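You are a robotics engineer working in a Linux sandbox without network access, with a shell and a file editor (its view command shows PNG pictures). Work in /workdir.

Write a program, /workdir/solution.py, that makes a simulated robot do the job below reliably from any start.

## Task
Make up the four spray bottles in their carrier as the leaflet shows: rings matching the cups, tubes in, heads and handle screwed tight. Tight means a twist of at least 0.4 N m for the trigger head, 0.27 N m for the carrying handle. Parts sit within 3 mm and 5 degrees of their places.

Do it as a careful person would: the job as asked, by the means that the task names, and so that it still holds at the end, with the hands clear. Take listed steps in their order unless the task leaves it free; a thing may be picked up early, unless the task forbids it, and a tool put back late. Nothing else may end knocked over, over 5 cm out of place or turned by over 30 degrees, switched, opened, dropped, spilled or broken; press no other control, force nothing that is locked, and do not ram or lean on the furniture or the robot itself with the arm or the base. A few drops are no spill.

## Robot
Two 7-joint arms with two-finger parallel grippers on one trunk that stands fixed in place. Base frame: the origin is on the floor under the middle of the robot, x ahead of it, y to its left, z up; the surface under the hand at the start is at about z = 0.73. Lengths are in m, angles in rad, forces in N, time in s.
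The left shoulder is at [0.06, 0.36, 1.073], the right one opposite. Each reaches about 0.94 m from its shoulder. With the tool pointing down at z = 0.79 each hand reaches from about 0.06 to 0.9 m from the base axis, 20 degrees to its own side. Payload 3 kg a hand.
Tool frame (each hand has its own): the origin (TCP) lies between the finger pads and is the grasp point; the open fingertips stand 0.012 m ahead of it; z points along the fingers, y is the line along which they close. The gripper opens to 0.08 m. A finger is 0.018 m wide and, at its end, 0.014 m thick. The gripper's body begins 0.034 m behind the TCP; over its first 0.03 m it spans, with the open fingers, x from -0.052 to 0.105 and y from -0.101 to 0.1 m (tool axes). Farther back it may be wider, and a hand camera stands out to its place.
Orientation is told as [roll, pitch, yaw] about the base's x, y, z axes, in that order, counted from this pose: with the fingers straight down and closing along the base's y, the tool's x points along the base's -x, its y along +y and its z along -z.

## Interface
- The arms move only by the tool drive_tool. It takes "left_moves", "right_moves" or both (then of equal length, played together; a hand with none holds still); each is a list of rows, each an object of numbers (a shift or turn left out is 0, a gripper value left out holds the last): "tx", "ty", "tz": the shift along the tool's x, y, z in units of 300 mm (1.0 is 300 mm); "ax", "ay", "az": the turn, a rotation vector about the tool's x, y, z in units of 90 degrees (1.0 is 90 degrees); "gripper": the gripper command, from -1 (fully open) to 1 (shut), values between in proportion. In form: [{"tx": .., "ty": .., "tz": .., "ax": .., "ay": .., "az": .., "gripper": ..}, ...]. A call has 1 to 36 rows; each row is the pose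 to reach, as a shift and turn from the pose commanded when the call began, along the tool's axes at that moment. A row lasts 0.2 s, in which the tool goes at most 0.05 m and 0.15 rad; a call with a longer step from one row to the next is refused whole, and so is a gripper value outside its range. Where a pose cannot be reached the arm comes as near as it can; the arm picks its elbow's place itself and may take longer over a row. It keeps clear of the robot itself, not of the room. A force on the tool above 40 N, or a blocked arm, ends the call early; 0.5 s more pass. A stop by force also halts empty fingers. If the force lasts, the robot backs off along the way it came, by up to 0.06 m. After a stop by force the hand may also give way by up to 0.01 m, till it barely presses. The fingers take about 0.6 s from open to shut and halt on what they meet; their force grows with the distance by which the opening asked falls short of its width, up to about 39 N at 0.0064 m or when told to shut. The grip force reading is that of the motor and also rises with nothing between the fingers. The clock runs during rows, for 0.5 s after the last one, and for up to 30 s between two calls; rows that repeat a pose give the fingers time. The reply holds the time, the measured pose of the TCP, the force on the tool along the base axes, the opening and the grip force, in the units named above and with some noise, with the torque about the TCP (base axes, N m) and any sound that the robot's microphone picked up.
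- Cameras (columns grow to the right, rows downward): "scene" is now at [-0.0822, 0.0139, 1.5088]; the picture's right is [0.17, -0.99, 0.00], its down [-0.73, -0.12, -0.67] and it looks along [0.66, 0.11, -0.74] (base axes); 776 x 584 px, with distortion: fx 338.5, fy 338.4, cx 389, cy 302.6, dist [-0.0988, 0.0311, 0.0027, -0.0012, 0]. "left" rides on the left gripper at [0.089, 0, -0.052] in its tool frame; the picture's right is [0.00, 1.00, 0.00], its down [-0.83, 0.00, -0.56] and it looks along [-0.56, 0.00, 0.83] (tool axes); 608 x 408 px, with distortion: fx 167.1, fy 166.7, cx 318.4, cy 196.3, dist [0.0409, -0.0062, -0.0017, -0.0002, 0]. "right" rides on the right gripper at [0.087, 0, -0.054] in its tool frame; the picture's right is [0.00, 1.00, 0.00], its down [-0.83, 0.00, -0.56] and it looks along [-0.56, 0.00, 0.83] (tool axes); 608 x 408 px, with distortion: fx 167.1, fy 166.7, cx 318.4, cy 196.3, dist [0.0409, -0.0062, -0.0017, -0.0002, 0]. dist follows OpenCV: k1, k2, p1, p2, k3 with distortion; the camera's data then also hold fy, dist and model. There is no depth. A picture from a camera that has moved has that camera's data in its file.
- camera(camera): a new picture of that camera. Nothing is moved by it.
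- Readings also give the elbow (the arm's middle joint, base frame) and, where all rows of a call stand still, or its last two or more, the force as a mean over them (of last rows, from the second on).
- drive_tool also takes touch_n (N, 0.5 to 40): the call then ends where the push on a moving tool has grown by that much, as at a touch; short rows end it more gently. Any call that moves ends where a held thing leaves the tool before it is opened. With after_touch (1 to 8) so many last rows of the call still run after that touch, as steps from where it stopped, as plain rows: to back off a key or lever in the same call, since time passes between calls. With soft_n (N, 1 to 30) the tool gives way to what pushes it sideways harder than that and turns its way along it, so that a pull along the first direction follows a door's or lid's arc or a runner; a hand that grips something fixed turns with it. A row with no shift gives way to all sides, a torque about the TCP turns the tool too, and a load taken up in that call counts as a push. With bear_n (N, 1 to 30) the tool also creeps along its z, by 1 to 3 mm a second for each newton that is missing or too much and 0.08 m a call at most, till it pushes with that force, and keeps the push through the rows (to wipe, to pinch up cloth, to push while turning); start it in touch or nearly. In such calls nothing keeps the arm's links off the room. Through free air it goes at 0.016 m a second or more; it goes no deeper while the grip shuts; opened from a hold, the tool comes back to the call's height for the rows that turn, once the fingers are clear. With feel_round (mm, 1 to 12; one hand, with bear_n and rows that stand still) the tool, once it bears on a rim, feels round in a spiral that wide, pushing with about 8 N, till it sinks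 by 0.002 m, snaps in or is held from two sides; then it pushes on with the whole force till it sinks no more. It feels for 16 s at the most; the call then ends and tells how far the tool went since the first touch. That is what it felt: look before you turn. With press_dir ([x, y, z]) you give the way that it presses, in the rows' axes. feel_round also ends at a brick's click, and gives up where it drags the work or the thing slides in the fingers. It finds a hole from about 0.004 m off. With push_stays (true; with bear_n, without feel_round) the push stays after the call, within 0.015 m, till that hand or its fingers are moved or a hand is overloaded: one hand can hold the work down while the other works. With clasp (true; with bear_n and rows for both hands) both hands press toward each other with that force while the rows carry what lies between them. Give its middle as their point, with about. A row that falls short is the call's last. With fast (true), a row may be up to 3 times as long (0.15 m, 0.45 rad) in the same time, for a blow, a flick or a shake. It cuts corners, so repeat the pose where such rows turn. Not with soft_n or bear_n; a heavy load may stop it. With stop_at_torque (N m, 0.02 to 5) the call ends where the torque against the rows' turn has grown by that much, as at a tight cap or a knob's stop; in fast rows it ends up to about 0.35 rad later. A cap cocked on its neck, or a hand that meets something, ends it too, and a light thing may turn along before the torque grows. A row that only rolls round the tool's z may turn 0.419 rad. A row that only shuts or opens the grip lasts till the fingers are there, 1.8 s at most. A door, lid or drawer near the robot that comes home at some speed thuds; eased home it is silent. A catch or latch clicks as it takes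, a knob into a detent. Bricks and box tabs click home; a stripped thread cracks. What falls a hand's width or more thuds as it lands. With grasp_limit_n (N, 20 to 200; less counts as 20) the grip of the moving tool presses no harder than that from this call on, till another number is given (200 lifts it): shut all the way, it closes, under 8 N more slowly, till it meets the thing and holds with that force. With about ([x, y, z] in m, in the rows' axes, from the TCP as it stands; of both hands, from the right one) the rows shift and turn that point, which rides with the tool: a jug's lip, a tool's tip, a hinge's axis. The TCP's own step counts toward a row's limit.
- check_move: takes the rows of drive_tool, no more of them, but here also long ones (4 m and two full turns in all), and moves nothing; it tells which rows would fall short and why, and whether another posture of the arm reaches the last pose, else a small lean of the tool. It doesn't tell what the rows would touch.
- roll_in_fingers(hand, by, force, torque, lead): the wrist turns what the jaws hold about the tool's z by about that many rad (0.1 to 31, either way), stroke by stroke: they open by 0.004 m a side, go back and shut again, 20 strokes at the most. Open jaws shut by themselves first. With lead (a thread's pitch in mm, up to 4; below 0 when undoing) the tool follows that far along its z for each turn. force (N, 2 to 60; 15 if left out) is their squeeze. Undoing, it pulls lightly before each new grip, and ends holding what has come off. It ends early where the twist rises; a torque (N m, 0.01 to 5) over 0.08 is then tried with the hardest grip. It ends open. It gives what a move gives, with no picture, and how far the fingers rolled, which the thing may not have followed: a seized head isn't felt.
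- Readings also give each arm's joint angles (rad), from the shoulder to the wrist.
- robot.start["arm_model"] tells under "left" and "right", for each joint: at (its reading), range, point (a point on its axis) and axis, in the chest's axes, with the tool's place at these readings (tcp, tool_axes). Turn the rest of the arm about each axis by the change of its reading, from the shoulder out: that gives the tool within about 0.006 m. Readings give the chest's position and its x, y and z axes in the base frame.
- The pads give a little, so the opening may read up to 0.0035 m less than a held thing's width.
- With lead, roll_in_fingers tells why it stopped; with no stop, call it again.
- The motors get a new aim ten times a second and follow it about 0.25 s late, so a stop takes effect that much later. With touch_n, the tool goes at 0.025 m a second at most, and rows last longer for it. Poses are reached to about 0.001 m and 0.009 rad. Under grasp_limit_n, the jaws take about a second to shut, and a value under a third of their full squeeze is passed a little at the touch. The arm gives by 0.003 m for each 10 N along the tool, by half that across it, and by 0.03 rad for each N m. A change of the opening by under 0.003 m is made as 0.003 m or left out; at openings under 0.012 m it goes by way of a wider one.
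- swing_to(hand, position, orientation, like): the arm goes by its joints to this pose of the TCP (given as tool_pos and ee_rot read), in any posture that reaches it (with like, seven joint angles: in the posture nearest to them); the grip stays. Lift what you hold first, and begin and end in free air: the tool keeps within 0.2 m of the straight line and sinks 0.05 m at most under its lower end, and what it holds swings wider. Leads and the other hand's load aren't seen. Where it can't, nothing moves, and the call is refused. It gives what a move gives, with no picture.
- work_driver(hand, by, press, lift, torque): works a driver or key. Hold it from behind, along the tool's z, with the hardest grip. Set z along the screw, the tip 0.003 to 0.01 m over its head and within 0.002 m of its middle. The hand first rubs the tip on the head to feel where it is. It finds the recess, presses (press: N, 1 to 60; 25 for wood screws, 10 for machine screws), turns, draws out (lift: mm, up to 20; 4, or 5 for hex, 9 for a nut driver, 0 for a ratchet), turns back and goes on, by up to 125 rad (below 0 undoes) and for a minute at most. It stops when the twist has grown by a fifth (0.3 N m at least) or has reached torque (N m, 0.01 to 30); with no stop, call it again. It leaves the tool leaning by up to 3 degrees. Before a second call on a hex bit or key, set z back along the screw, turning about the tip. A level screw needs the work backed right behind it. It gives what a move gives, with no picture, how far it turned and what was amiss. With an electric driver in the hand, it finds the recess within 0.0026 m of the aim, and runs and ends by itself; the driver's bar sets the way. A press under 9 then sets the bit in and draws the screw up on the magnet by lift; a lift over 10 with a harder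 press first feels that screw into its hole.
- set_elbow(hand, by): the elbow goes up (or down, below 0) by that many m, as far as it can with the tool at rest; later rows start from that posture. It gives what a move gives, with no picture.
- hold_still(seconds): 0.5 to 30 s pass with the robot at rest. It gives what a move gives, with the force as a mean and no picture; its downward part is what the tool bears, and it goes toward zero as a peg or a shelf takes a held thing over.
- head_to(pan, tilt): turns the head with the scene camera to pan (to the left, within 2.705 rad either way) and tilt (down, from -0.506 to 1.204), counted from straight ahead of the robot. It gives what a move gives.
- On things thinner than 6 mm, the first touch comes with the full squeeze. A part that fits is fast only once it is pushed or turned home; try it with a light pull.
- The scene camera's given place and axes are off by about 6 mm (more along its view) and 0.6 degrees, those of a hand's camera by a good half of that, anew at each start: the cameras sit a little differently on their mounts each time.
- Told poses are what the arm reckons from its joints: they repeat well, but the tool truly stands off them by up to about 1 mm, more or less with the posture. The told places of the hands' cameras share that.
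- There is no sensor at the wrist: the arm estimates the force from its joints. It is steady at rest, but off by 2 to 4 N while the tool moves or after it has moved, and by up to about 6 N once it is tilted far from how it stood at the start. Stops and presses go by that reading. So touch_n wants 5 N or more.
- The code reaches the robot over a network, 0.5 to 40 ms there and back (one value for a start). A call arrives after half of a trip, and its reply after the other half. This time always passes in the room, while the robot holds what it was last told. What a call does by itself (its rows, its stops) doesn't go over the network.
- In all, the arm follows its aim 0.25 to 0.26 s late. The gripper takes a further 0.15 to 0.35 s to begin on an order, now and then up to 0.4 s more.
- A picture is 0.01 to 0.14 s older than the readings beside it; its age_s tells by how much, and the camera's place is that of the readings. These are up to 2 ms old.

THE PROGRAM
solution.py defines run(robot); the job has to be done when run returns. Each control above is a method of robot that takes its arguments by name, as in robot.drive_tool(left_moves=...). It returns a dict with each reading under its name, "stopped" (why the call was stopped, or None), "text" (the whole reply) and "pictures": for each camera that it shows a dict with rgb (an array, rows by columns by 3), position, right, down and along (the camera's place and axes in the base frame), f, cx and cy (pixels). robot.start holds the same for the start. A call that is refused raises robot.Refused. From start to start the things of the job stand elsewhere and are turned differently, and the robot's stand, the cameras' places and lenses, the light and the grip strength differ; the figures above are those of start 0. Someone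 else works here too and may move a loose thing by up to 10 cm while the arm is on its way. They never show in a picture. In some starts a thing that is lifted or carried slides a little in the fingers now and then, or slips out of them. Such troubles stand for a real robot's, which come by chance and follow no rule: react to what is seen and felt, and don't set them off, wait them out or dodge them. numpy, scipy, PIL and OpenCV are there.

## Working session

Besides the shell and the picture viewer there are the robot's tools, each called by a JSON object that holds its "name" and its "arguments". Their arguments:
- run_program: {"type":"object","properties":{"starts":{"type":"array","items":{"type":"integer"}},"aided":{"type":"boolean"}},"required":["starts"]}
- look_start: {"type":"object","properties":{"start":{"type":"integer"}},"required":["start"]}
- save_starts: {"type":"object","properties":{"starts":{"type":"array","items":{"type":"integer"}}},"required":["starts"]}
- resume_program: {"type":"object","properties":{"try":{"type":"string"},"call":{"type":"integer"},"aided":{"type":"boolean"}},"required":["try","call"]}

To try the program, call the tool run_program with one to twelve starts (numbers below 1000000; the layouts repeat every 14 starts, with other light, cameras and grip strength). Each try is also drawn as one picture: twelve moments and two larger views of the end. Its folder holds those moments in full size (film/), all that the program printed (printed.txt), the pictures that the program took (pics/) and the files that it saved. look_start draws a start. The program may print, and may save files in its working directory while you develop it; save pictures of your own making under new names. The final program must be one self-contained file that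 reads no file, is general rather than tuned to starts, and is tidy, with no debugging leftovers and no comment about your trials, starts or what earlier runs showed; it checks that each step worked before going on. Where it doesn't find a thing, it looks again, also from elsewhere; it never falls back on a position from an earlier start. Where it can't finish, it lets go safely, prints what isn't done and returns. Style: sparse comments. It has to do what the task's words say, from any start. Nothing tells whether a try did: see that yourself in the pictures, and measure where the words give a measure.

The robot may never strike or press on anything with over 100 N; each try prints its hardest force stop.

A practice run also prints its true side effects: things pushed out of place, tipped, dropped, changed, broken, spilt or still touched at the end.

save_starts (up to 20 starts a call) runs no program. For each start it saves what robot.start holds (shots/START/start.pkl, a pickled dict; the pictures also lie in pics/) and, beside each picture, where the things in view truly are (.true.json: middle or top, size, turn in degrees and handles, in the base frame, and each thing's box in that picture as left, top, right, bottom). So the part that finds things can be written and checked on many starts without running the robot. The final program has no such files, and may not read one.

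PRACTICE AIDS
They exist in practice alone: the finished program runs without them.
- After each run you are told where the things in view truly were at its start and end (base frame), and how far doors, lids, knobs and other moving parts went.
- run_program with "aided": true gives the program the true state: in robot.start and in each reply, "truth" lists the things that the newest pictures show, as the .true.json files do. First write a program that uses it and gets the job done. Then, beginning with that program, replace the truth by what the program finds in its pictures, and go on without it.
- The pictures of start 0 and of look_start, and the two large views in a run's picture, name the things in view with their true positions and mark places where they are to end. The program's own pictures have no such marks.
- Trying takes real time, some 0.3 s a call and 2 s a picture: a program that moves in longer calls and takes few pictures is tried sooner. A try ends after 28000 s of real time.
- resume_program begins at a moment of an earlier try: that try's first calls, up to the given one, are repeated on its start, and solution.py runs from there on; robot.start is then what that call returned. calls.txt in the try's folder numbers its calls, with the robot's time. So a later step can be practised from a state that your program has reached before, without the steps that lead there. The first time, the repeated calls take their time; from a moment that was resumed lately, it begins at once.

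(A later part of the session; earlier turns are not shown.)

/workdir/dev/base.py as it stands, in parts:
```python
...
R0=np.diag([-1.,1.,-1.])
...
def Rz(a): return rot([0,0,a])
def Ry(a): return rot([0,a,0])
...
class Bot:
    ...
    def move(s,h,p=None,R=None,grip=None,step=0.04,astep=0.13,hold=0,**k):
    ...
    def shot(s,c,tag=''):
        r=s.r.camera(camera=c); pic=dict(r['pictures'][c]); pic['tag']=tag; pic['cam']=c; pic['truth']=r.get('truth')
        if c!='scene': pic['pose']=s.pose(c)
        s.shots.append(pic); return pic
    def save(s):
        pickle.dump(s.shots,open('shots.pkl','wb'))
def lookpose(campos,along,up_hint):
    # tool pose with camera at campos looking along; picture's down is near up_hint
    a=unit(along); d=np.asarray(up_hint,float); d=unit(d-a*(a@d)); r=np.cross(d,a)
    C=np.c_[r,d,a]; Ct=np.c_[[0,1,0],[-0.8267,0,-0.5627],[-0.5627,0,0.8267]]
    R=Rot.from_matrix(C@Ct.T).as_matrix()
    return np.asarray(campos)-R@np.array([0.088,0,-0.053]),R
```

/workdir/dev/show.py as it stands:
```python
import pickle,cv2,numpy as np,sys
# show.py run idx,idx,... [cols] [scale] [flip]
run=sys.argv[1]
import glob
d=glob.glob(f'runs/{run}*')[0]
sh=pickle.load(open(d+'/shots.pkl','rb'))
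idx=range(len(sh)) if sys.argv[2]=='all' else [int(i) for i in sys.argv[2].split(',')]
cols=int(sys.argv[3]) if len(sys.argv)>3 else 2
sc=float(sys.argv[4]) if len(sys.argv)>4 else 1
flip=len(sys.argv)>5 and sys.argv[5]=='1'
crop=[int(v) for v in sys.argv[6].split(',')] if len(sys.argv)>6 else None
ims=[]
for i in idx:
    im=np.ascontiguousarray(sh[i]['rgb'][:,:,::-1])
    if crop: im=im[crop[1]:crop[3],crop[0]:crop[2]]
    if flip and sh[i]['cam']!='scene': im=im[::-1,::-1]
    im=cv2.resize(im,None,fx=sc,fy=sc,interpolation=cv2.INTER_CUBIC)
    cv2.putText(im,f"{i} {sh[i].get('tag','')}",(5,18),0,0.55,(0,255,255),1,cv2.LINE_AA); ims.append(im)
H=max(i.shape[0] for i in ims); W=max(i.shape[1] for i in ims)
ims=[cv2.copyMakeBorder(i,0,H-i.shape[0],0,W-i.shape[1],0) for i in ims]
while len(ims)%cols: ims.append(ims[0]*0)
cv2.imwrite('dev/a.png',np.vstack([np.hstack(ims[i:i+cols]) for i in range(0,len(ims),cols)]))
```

View /workdir/dev/b.png

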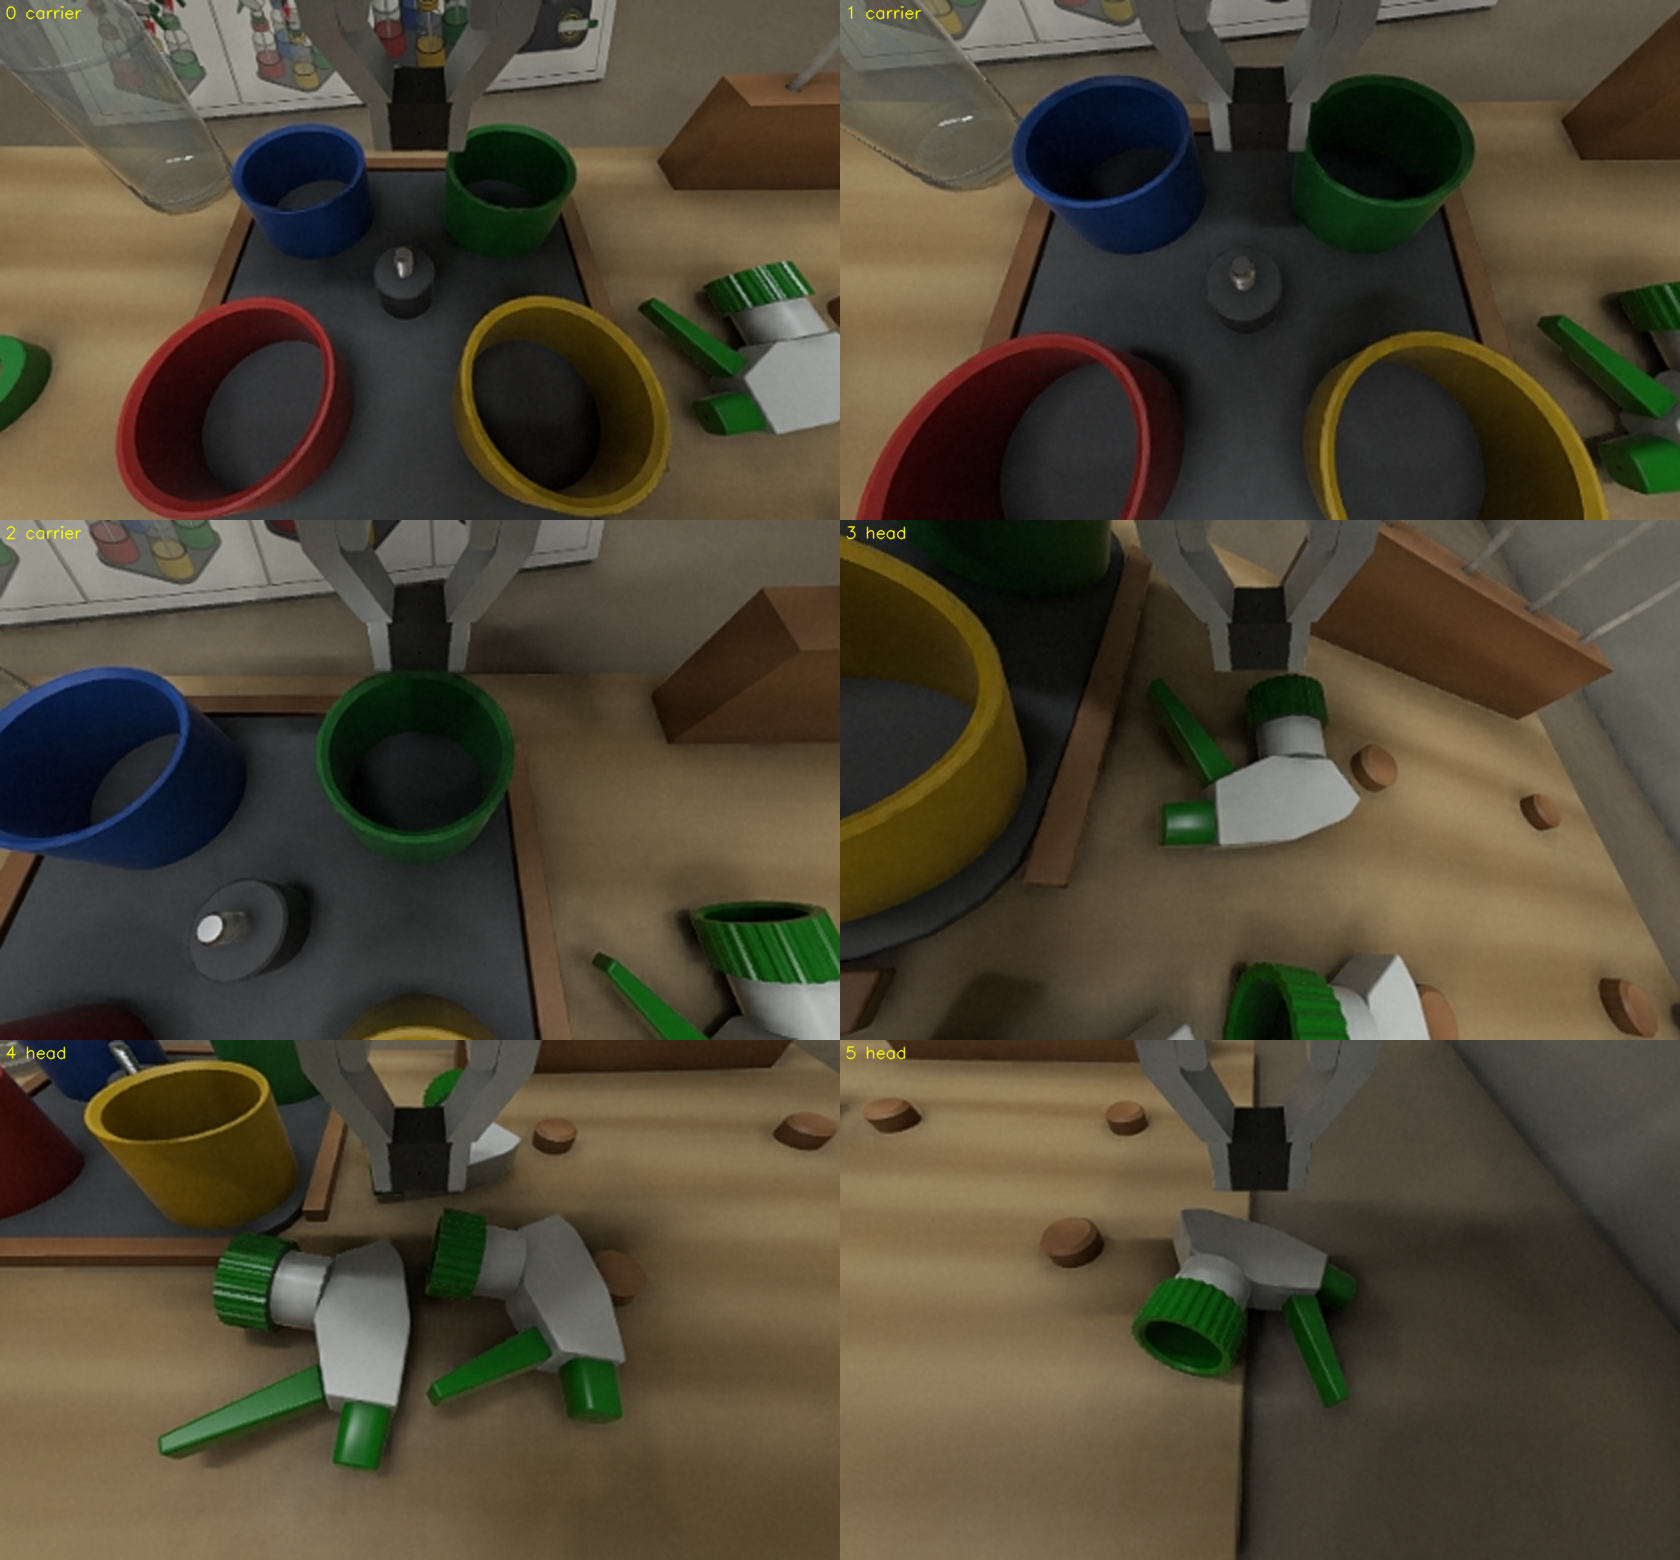

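View /workdir/dev/a.png

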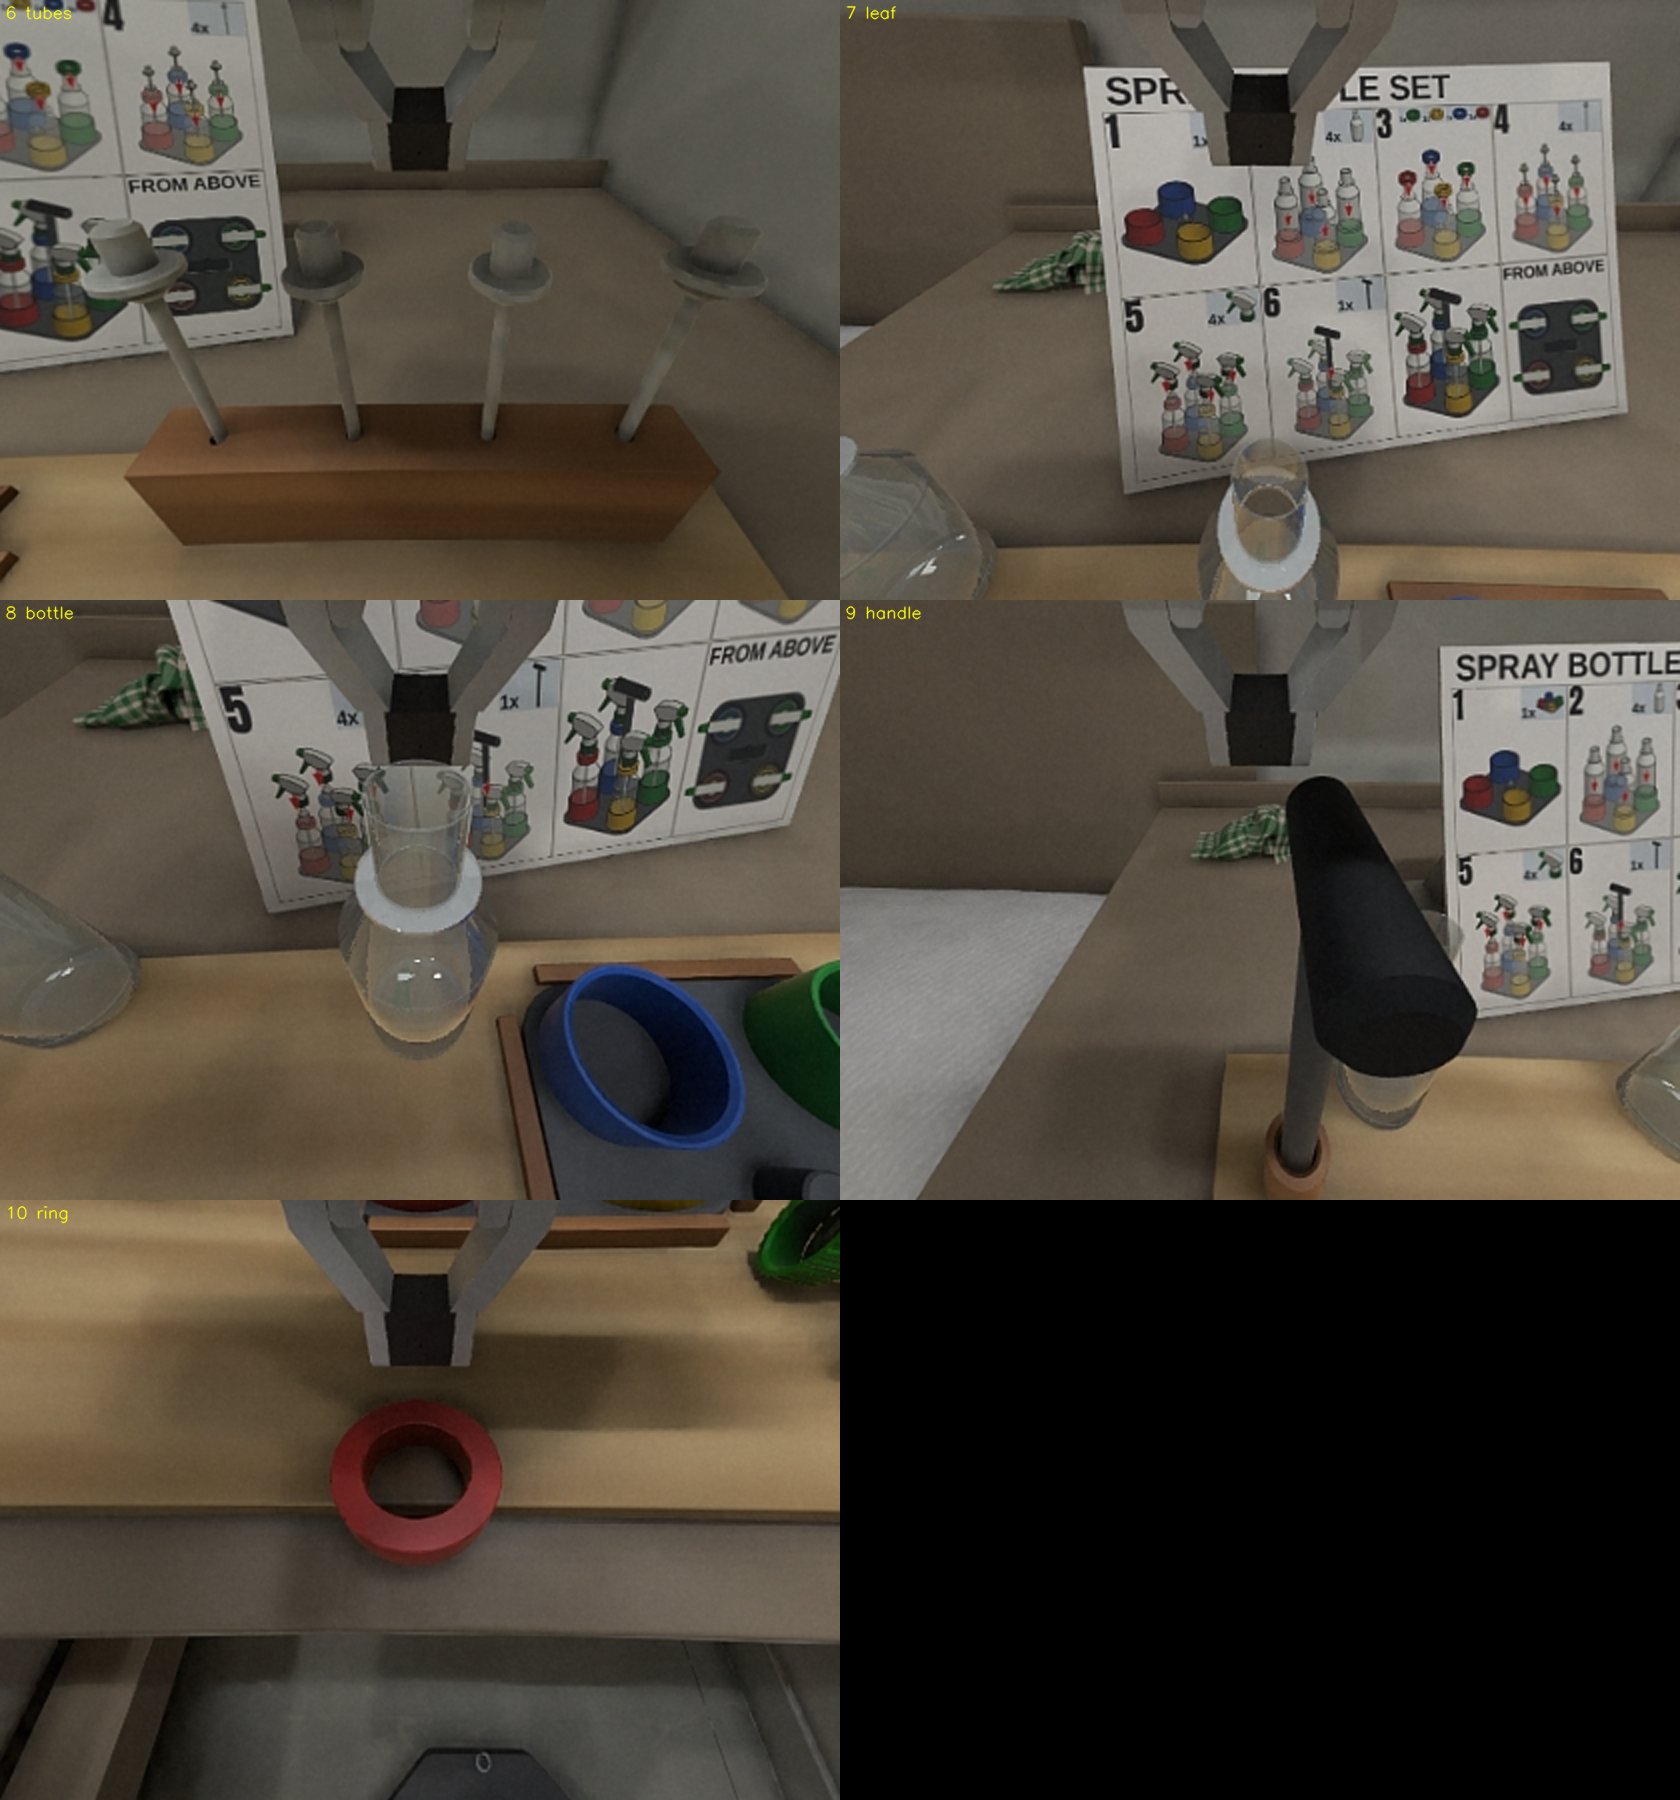

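```bash
cd /workdir
python3 - <<'E'
import pickle,numpy as np
from scipy.spatial.transform import Rotation as Rot
for s in range(6):
    d=pickle.load(open(f'shots/{s}/start.pkl','rb'))
    for h in ['left','right']:
        p=d['pictures'][h]; R=Rot.from_euler('xyz',d[h+'_ee_rot']).as_matrix()@np.diag([-1,1,-1.])
        print(s,h,np.round(R.T@(p['position']-d[h+'_tool_pos']),4),np.round(R.T@p['along'],4),np.round(R.T@p['right'],4),p['f'],p['fy'],p['cx'],p['cy'],p['dist'])
    p=d['pictures']['scene']; print(p['f'],p['fy'],p['cx'],p['cy'],p['dist'])
E
cat > dev/e1.py <<'E'
def run(robot):
    b=Bot(robot)
    def look(h,cam,target,down,tag=''):
        p,R=lookpose(cam,np.subtract(target,cam),down)
        b.move(h,p,R,hold=2); b.shot(h,tag)
    C=np.array([0.65,0.05,0.775])
    b.move('left',[0.45,0.55,1.1],R0)
    for h,sg in (('right',-1),('left',1)):
        for yaw,tilt,dist,g in [(0,34,0.22,-1),(-60,34,0.2,-1),(-60,10,0.2,0),(0,0,0.2,0),(40,25,0.2,1),(0,45,0.22,1),(-100,20,0.2,-1)]:
            R=Rz(sg*yaw*D)@Ry((34-tilt)*D)@R0
            al=R@np.array([-0.5627,0,0.8267])
            cam=C-al*dist
            p=cam-R@np.array([0.088,0,-0.053])
            p[2]=max(p[2],0.94)
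            b.move(h,p,R,grip=g,hold=3); b.shot(h,'cal')
        b.move(h,[0.5,sg*0.4,1.1],R0)
    b.save()
E
cat dev/base.py dev/e1.py > solution.py
```

```text
0 left [ 0.0899 -0.0006 -0.052 ] [-5.627e-01  2.000e-04  8.267e-01] [8.e-04 1.e+00 3.e-04] 167.1 166.7 318.4 196.3 [ 0.0409 -0.0062 -0.0017 -0.0002  0.    ]
0 right [ 0.0868  0.0001 -0.0539] [-5.623e-01  1.000e-04  8.269e-01] [8.e-04 1.e+00 4.e-04] 167.1 166.7 318.4 196.3 [ 0.0409 -0.0062 -0.0017 -0.0002  0.    ]
338.5 338.4 389.0 302.6 [-0.0988  0.0311  0.0027 -0.0012  0.    ]
1 left [ 0.0867  0.0009 -0.0535] [-5.614e-01  6.000e-04  8.275e-01] [ 9.e-04  1.e+00 -1.e-04] 167.1 166.7 318.4 196.3 [ 0.0409 -0.0062 -0.0017 -0.0002  0.    ]
1 right [ 0.0863  0.     -0.0539] [-5.613e-01  2.000e-04  8.276e-01] [5.e-04 1.e+00 2.e-04] 167.1 166.7 318.4 196.3 [ 0.0409 -0.0062 -0.0017 -0.0002  0.    ]
424.7 424.7 389.0 302.6 [-0.0988  0.0311  0.0027 -0.0012  0.    ]
2 left [ 0.0854 -0.0004 -0.0535] [-5.622e-01 -1.000e-04  8.270e-01] [-3.e-04  1.e+00 -1.e-04] 167.1 166.7 318.4 196.3 [ 0.0409 -0.0062 -0.0017 -0.0002  0.    ]
2 right [ 0.0868 -0.0003 -0.0539] [-5.611e-01 -7.000e-04  8.278e-01] [5.0e-04 1.0e+00 1.2e-03] 167.1 166.7 318.4 196.3 [ 0.0409 -0.0062 -0.0017 -0.0002  0.    ]
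400.2 400.2 389.0 302.6 [-0.0988  0.0311  0.0027 -0.0012  0.    ]
3 left [ 0.0858  0.0006 -0.0536] [-0.5634 -0.0019  0.8262] [-2.3e-03  1.0e+00  6.0e-04] 167.1 166.7 318.4 196.3 [ 0.0409 -0.0062 -0.0017 -0.0002  0.    ]
3 right [ 0.0831 -0.0001 -0.0488] [-0.564  -0.0012  0.8257] [-1.3e-03  1.0e+00  6.0e-04] 167.1 166.7 318.4 196.3 [ 0.0409 -0.0062 -0.0017 -0.0002  0.    ]
451.9 451.9 389.0 302.6 [-0.0988  0.0311  0.0027 -0.0012  0.    ]
4 left [ 0.0867  0.0008 -0.0537] [-0.562  -0.0009  0.8271] [-1.2e-03  1.0e+00  3.0e-04] 167.1 166.7 318.4 196.3 [ 0.0409 -0.0062 -0.0017 -0.0002  0.    ]
4 right [ 0.0867  0.0002 -0.0537] [-5.612e-01 -6.000e-04  8.276e-01] [-9.e-04  1.e+00  2.e-04] 167.1 166.7 318.4 196.3 [ 0.0409 -0.0062 -0.0017 -0.0002  0.    ]
402.2 402.2 389.0 302.6 [-0.0988  0.0311  0.0027 -0.0012  0.    ]
5 left [ 0.0866 -0.0011 -0.0536] [-0.562   0.0011  0.8271] [ 1.7e-03  1.0e+00 -2.0e-04] 167.1 166.7 318.4 196.3 [ 0.0409 -0.0062 -0.0017 -0.0002  0.    ]
5 right [ 0.0867  0.0003 -0.0538] [-5.630e-01 -2.000e-04  8.263e-01] [0.0015 1.     0.0013] 167.1 166.7 318.4 196.3 [ 0.0409 -0.0062 -0.0017 -0.0002  0.    ]
338.8 338.8 389.0 302.6 [-0.0988  0.0311  0.0027 -0.0012  0.    ]
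```

{"name": "run_program", "arguments": {"starts": [1]}}

```text
start 1: the program ran to its end; ended at 47 s after 31 calls; force stops 0; side effects: none; picture: runs/006_start1/film.png
truly, at the start (base frame, m): clear bottle middle [0.44, 0.414, 0.816], turned 85.0 degrees; red neck ring middle [0.425, 0.107, 0.747], turned -72.0 degrees; dip tube middle [0.731, -0.143, 0.818], turned -90.0 degrees; clear bottle middle [0.562, 0.35, 0.816], turned -83.0 degrees; blue neck ring middle [0.486, 0.301, 0.747], turned 41.0 degrees; dip tube middle [0.73, -0.197, 0.818], turned -90.0 degrees; clear bottle middle [0.723, 0.197, 0.816], turned 59.0 degrees; yellow neck ring middle [0.547, 0.458, 0.747], turned 74.0 degrees; dip tube middle [0.729, -0.251, 0.818], turned -90.0 degrees; clear bottle middle [0.739, 0.379, 0.816], turned -169.0 degrees; green neck ring middle [0.598, 0.233, 0.747], turned 32.0 degrees; dip tube middle [0.73, -0.307, 0.818], turned -90.0 degrees; trigger head middle [0.501, -0.055, 0.754], turned -7.0 degrees; trigger head middle [0.612, -0.097, 0.754], turned -79.0 degrees; trigger head middle [0.498, -0.379, 0.75], turned 72.0 degrees; trigger head middle [0.513, -0.122, 0.754], turned -7.0 degrees
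truly, at the end (base frame, m): clear bottle middle [0.44, 0.414, 0.816], turned 85.0 degrees; red neck ring middle [0.425, 0.107, 0.747], turned -72.0 degrees; dip tube middle [0.731, -0.143, 0.818], turned -90.0 degrees; clear bottle middle [0.562, 0.35, 0.816], turned -83.0 degrees; blue neck ring middle [0.486, 0.301, 0.747], turned 41.0 degrees; dip tube middle [0.73, -0.197, 0.818], turned -90.0 degrees; clear bottle middle [0.723, 0.197, 0.816], turned 59.0 degrees; yellow neck ring middle [0.547, 0.458, 0.747], turned 74.0 degrees; dip tube middle [0.729, -0.251, 0.818], turned -90.0 degrees; clear bottle middle [0.739, 0.379, 0.816], turned -169.0 degrees; green neck ring middle [0.598, 0.233, 0.747], turned 32.0 degrees; dip tube middle [0.73, -0.307, 0.818], turned -90.0 degrees; trigger head middle [0.501, -0.055, 0.754], turned -7.0 degrees; trigger head middle [0.612, -0.097, 0.754], turned -79.0 degrees; trigger head middle [0.498, -0.379, 0.75], turned 72.0 degrees; trigger head middle [0.513, -0.122, 0.754], turned -7.0 degrees
move right err [-0.0038 -0.0074 -0.0001] 0.077 None
move right err [-0.0351  0.0124 -0.0002] 1.056 None
move left err [-0.018  -0.0106 -0.0001] 0.592 None
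```

```bash
cd /workdir; python3 dev/show.py 006 0,1,2,3,4,5,6,8,11 3 1 0
```

```text
(no output)
```

View /workdir/dev/a.png

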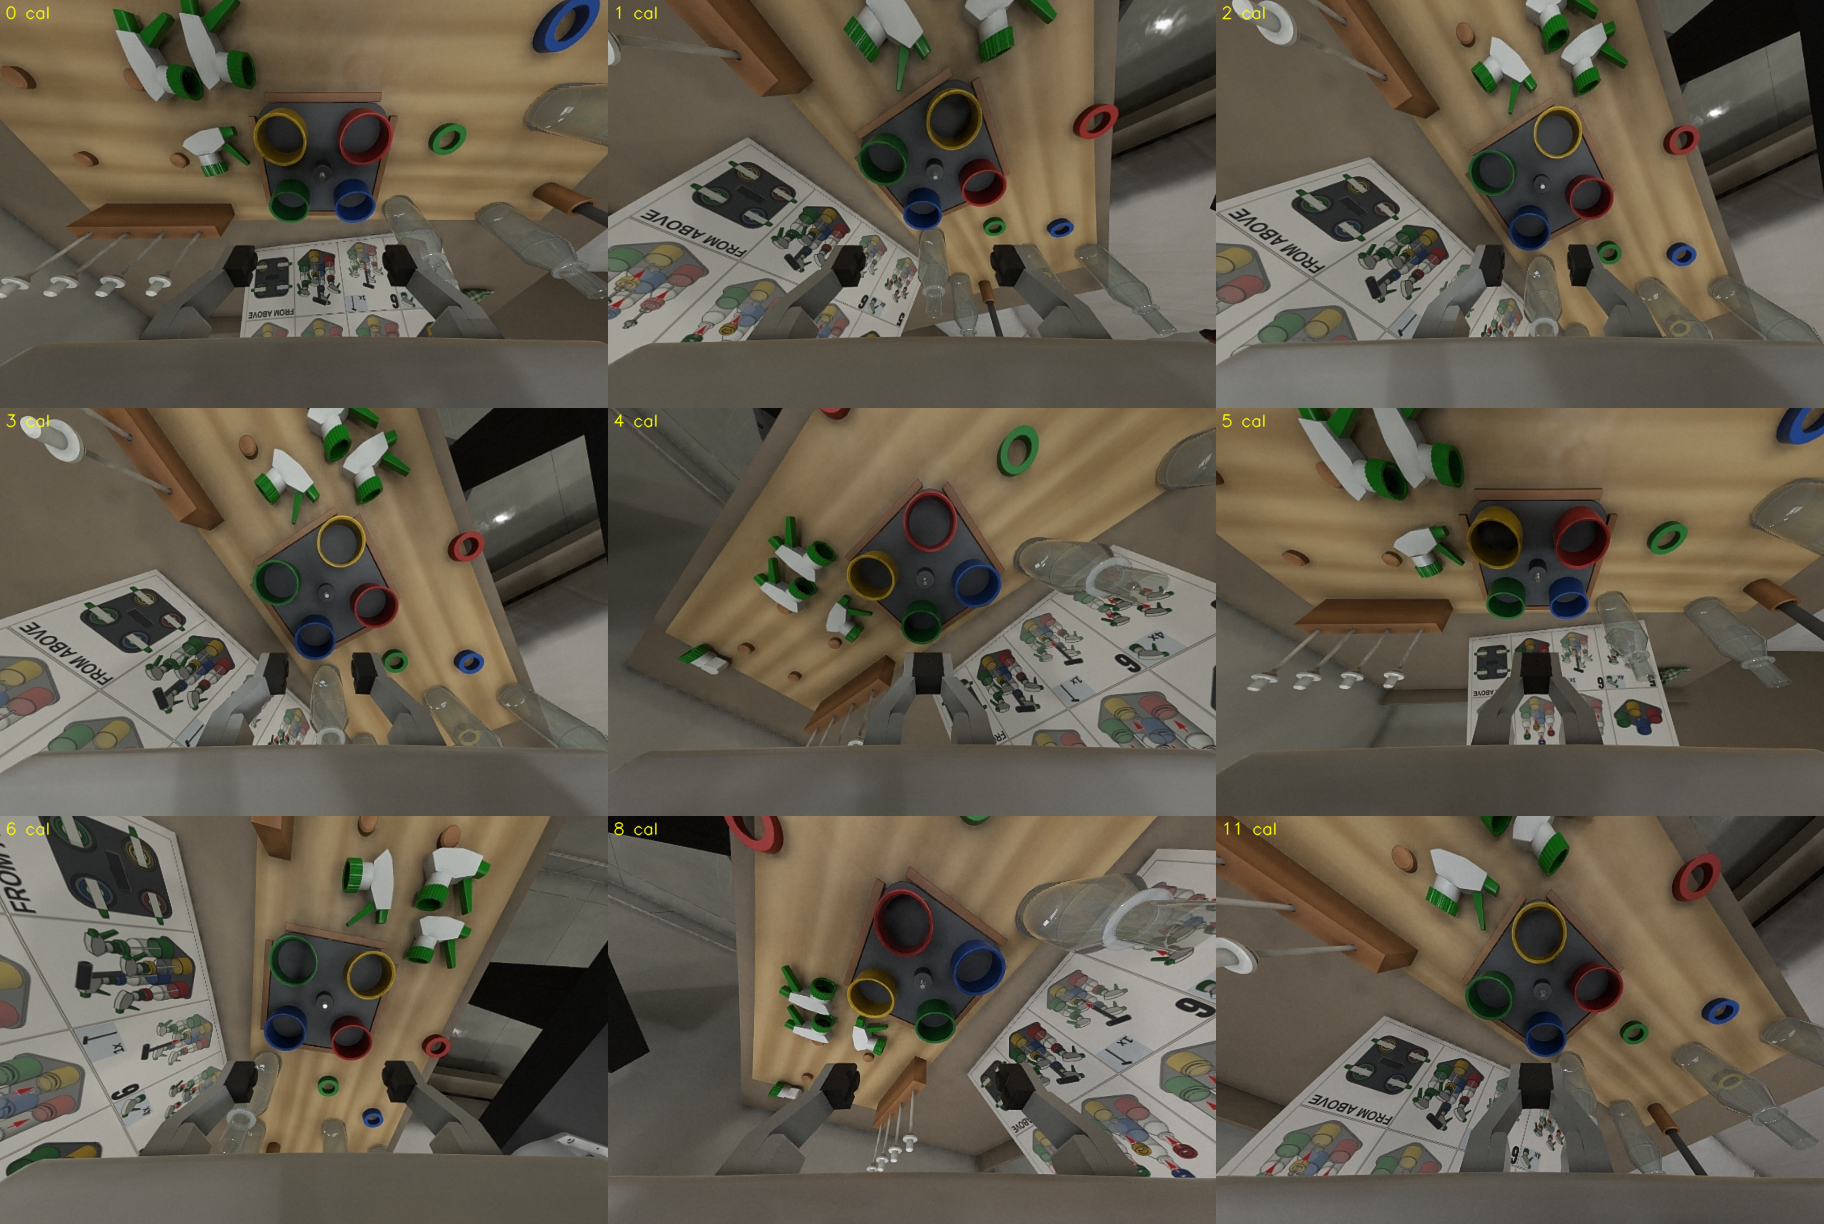

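```bash
cd /workdir; cat > dev/vis.py <<'E'
import numpy as np, cv2, pickle, glob
from scipy.spatial.transform import Rotation as Rot
from scipy.optimize import least_squares
from scipy.ndimage import map_coordinates
def rot(v): return Rot.from_rotvec(np.asarray(v,float)).as_matrix()
def load(run): return pickle.load(open(glob.glob(f'/workdir/runs/{run}*')[0]+'/shots.pkl','rb'))
class View:
    def __init__(s,pic,fix=np.zeros(6)):
        s.pic=pic; s.rgb=pic['rgb']; s.img=pic['rgb'].astype(np.float32)
        s.c0=np.array(pic['position'],float); s.R0=Rot.from_matrix(np.c_[pic['right'],pic['down'],pic['along']]).as_matrix()
        s.f=np.array([pic['f'],pic.get('fy',pic['f'])]); s.pp=np.array([pic['cx'],pic['cy']]); s.dist=np.array(pic['dist'],float)
        s.setfix(fix)
    def setfix(s,fix):
        s.c=s.c0+s.R0@fix[:3]; s.R=s.R0@rot(fix[3:6])
    def proj(s,P):
        q=(np.asarray(P)-s.c)@s.R; z=np.maximum(q[...,2],1e-3); x=q[...,0]/z; y=q[...,1]/z
        r2=np.minimum(x*x+y*y,6); k1,k2,p1,p2,k3=s.dist; g=1+r2*(k1+r2*(k2+r2*k3))
        return np.stack([x*g+2*p1*x*y+p2*(r2+2*x*x),y*g+p1*(r2+2*y*y)+2*p2*x*y],-1)*s.f+s.pp
    def ray(s,uv):
        K=np.array([[s.f[0],0,s.pp[0]],[0,s.f[1],s.pp[1]],[0,0,1]])
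        x=cv2.undistortPointsIter(np.asarray(uv,float).reshape(-1,1,2),K,s.dist,None,None,(3,30,1e-9))[:,0]
        return (np.c_[x,np.ones(len(x))]@s.R.T).reshape(np.shape(uv)[:-1]+(3,))
    def on(s,uv,z):
        r=s.ray(uv); return s.c+r*((z-s.c[2])/r[...,2])[...,None]
def sample(img,uv):
    sh=uv.shape[:-1]; m=uv.reshape(1,-1,2).astype(np.float32)
    n=m.shape[1]; pad=(-n)%1000; m=np.concatenate([m,np.zeros((1,pad,2),np.float32)],1).reshape(-1,1000,2)
    o=cv2.remap(img,m,None,cv2.INTER_CUBIC,borderMode=cv2.BORDER_REPLICATE)
    return o.reshape((-1,)+img.shape[2:])[:n].reshape(sh+img.shape[2:])
def circle(c,r,n=60,R=np.eye(3)):
    a=np.arange(n)*2*np.pi/n; return np.asarray(c)+r*np.c_[np.cos(a),np.sin(a),0*a]@R.T
def overlay(v,pts,box=None,sc=4,flip=False):
    uv=[v.proj(p) for p in pts]; a=np.vstack(uv)
    if box is None:
        box=[max(0,int(a[:,0].min())-12),max(0,int(a[:,1].min())-12),int(a[:,0].max())+12,int(a[:,1].max())+12]
    im=cv2.resize(np.ascontiguousarray(v.rgb[box[1]:box[3],box[0]:box[2],::-1]),None,fx=sc,fy=sc,interpolation=cv2.INTER_CUBIC)
    cols=[(0,255,255),(255,0,255),(255,255,0),(0,0,255)]
    for i,u in enumerate(uv):
        for q in (u-box[:2]+0.5)*sc-0.5: cv2.circle(im,(int(round(q[0]*16)),int(round(q[1]*16))),12,cols[i%4],-1,cv2.LINE_AA,4)
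    return im[::-1,::-1].copy() if flip else im
def tile(ims,cols,name='/workdir/dev/a.png'):
    H=max(i.shape[0] for i in ims); W=max(i.shape[1] for i in ims)
    ims=[cv2.copyMakeBorder(i,0,H-i.shape[0],0,W-i.shape[1],0) for i in ims]
    while len(ims)%cols: ims.append(ims[0]*0)
    cv2.imwrite(name,np.vstack([np.hstack(ims[i:i+cols]) for i in range(0,len(ims),cols)]))
E
cat > dev/t1.py <<'E'
from vis import *
sh=load('006')
for p in sh: print(np.round(p['pose'][0],3),np.round(Rot.from_matrix(p['pose'][1]@np.diag([-1,1,-1])).as_euler('xyz',degrees=True)),end=';')
print()
sh5=load('005')
V=[View(p) for p in sh+sh5[:3]]
CUP={'b':(1,1),'g':(1,-1),'r':(-1,1),'y':(-1,-1)}
def pts(x,k,which):
    cx,cy,yaw,dx,dy,zt,ro,ri=x[:8]; sx,sy=CUP[k]
    c=np.array([cx,cy,zt])+rot([0,0,yaw])@[sx*dx,sy*dy,0]
    return c,circle(c,(ro,ri)[which],48)
x=np.r_[0.65,0.05,0,0.05,0.05,0.785,0.033,0.029,np.zeros(12)]
def setf(x):
    for v in V: v.setfix(x[8:14] if v.pic['cam']=='right' else x[14:20])
for it,L in enumerate([4,3,2,1.5,1.5,1.2]):
    setf(x); obs=[]
    for v in V:
        for k in CUP:
            for w in (0,1):
                c,P=pts(x,k,w); n3=(P-c)/np.linalg.norm(P-c,axis=1)[:,None]
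                away=np.einsum('ij,ij->i',n3,P-v.c)
                ok=away>0.003 if w==0 else away<-0.003
                uv=v.proj(P); t=np.roll(uv,-1,0)-np.roll(uv,1,0); t/=np.linalg.norm(t,axis=1)[:,None]; n=np.c_[t[:,1],-t[:,0]]
                ok&=(uv[:,1]<240)&(uv[:,1]>5)
                s=np.arange(-L-0.5,L+0.51,0.25); pr=sample(v.img,uv[:,None]+s[None,:,None]*n[:,None])
                g=np.linalg.norm(pr[:,4:]-pr[:,:-4],axis=2); i=g.argmax(1); ok&=(i>0)&(i<g.shape[1]-1)&(g.max(1)>8)
                i=np.clip(i,1,g.shape[1]-2); a=np.arange(len(i)); d=(g[a,i-1]-g[a,i+1])/(2*(g[a,i-1]-2*g[a,i]+g[a,i+1])-1e-9)
                e=uv+n*(s[2:-2][i]+d*0.25)[:,None]
                obs.append((v,k,w,ok,e[ok],n[ok]))
    def res(y):
        setf(y); r=[np.einsum('ij,ij->i',v.proj(pts(y,k,w)[1][ok])-e,n) for v,k,w,ok,e,n in obs]
        return np.concatenate(r+[y[8:]/np.tile([.003]*3+[.006]*3,2)])
    o=least_squares(res,x,loss='cauchy',f_scale=0.4,x_scale=0.001); x=o.x; r=res(x)
    print(np.round(x[:8],4),np.round(x[8:]*1000,1),np.median(abs(r)),len(r))
i=0
for j,v in enumerate(V):
    rr=[];nn=[]
    for vv,k,w,ok,e,n in obs:
        if vv is v: rr.append(np.einsum('ij,ij->i',v.proj(pts(x,k,w)[1][ok])-e,n)); nn.append(n)
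    rr=np.concatenate(rr); nn=np.vstack(nn); m=abs(rr)<1
    print(j,np.round(np.linalg.lstsq(nn[m],rr[m],rcond=None)[0],2),end=' ')
for j in (0,7):
    v=V[j]; p,R=v.pic['pose']; print('\n',R.T@(v.c-p),R.T@v.R[:,2],R.T@v.R[:,0])
np.save('fix1.npy',x[8:])
tile([overlay(V[j],[pts(x,k,w)[1] for k in CUP for w in (0,1)],sc=s) for j,s in ((0,5),(3,5),(14,2.6),(15,2))],2)
E
cd dev; time python3 t1.py
```

```text
[0.614 0.05  0.94 ] [0. 0. 0.];[0.638 0.029 0.94 ] [-0.  0. 60.];[0.658 0.063 0.94 ] [ 0. 20. 60.];[0.657 0.062 0.94 ] [ 0. 20. 59.];[0.645 0.054 0.94 ] [  0.   9. -40.];[0.59 0.05 0.94] [  0. -11.   0.];[0.649 0.053 0.94 ] [ -0.  14. 100.];[0.614 0.05  0.94 ] [0. 0. 0.];[0.638 0.071 0.94 ] [  0.   0. -60.];[0.662 0.03  0.94 ] [ -0.  24. -60.];[0.674 0.039 0.94 ] [ -2.  28. -34.];[0.645 0.046 0.94 ] [-0.  9. 40.];[0.59 0.05 0.94] [  0. -11.   0.];[0.65  0.047 0.94 ] [   0.   14. -100.];
[ 0.6471  0.0522 -0.0029  0.0499  0.0515  0.7809  0.0326  0.0292] [  3.4  -5.2   0.8 -21.6 -17.3   7.1   0.5  -1.6  -0.8  -8.2  -1.9  -0. ] 1.426271154254806 1561
[0.6446 0.0534 0.0036 0.0499 0.0529 0.7804 0.0321 0.0304] [  3.3  -7.4  -0.7 -30.5 -14.9   1.2  -1.1  -0.3   0.1  -1.2   0.6  -0.8] 0.8866035639222201 1733
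[0.6438 0.0541 0.0019 0.0503 0.0535 0.7821 0.032  0.0311] [  3.4  -7.4  -3.4 -33.7 -14.5   0.6  -1.    0.7  -1.   -0.7   0.    3.5] 0.6604522722949118 1740
[0.6435 0.0545 0.0017 0.0507 0.0538 0.7837 0.032  0.0313] [  3.5  -6.7  -5.4 -35.  -14.1  -1.1  -1.1   2.7  -2.6   3.5   1.7   5. ] 0.5243005939482251 1628
[0.643  0.0546 0.0012 0.0512 0.054  0.7841 0.0319 0.0315] [  3.1  -7.1  -6.2 -37.4 -12.2  -1.6  -1.    5.6  -3.1  13.9   1.5   3.9] 0.5273374913714228 1674
[0.6425 0.0548 0.0036 0.0517 0.0541 0.7841 0.032  0.0315] [  3.1  -7.5  -6.9 -39.4 -11.8  -4.4  -1.2   6.8  -3.4  18.8   2.5   2.2] 0.4083765810411864 1551
0 [0.03 0.1 ] 1 [ 0.11 -0.02] 2 [-0.01 -0.04] 3 [-0.   0.1] 4 [ 0.06 -0.1 ] 5 [-0.04 -0.  ] 6 [ 0.02 -0.06] 7 [-0.04 -0.04] 8 [-0.01  0.02] 9 [-0.08  0.05] 10 [ 0.11 -0.01] 11 [ 0.22 -0.17] 12 [-0.08  0.07] 13 [-0.08 -0.  ] 14 [0.08 0.09] 15 [-0.13  0.18] 16 [-0.14 -0.14] 
 [ 0.09664943  0.00305402 -0.05528833] [-0.59335068 -0.01134967  0.80486406] [-0.00246384  0.99992151  0.01228388]

 [ 0.08305047 -0.00027637 -0.06013772] [-0.54598712  0.00326456  0.83778721] [ 4.43502019e-04  9.99993394e-01 -3.60759104e-03]
real	0m21.989s
user	0m37.555s
sys	0m0.148s
```

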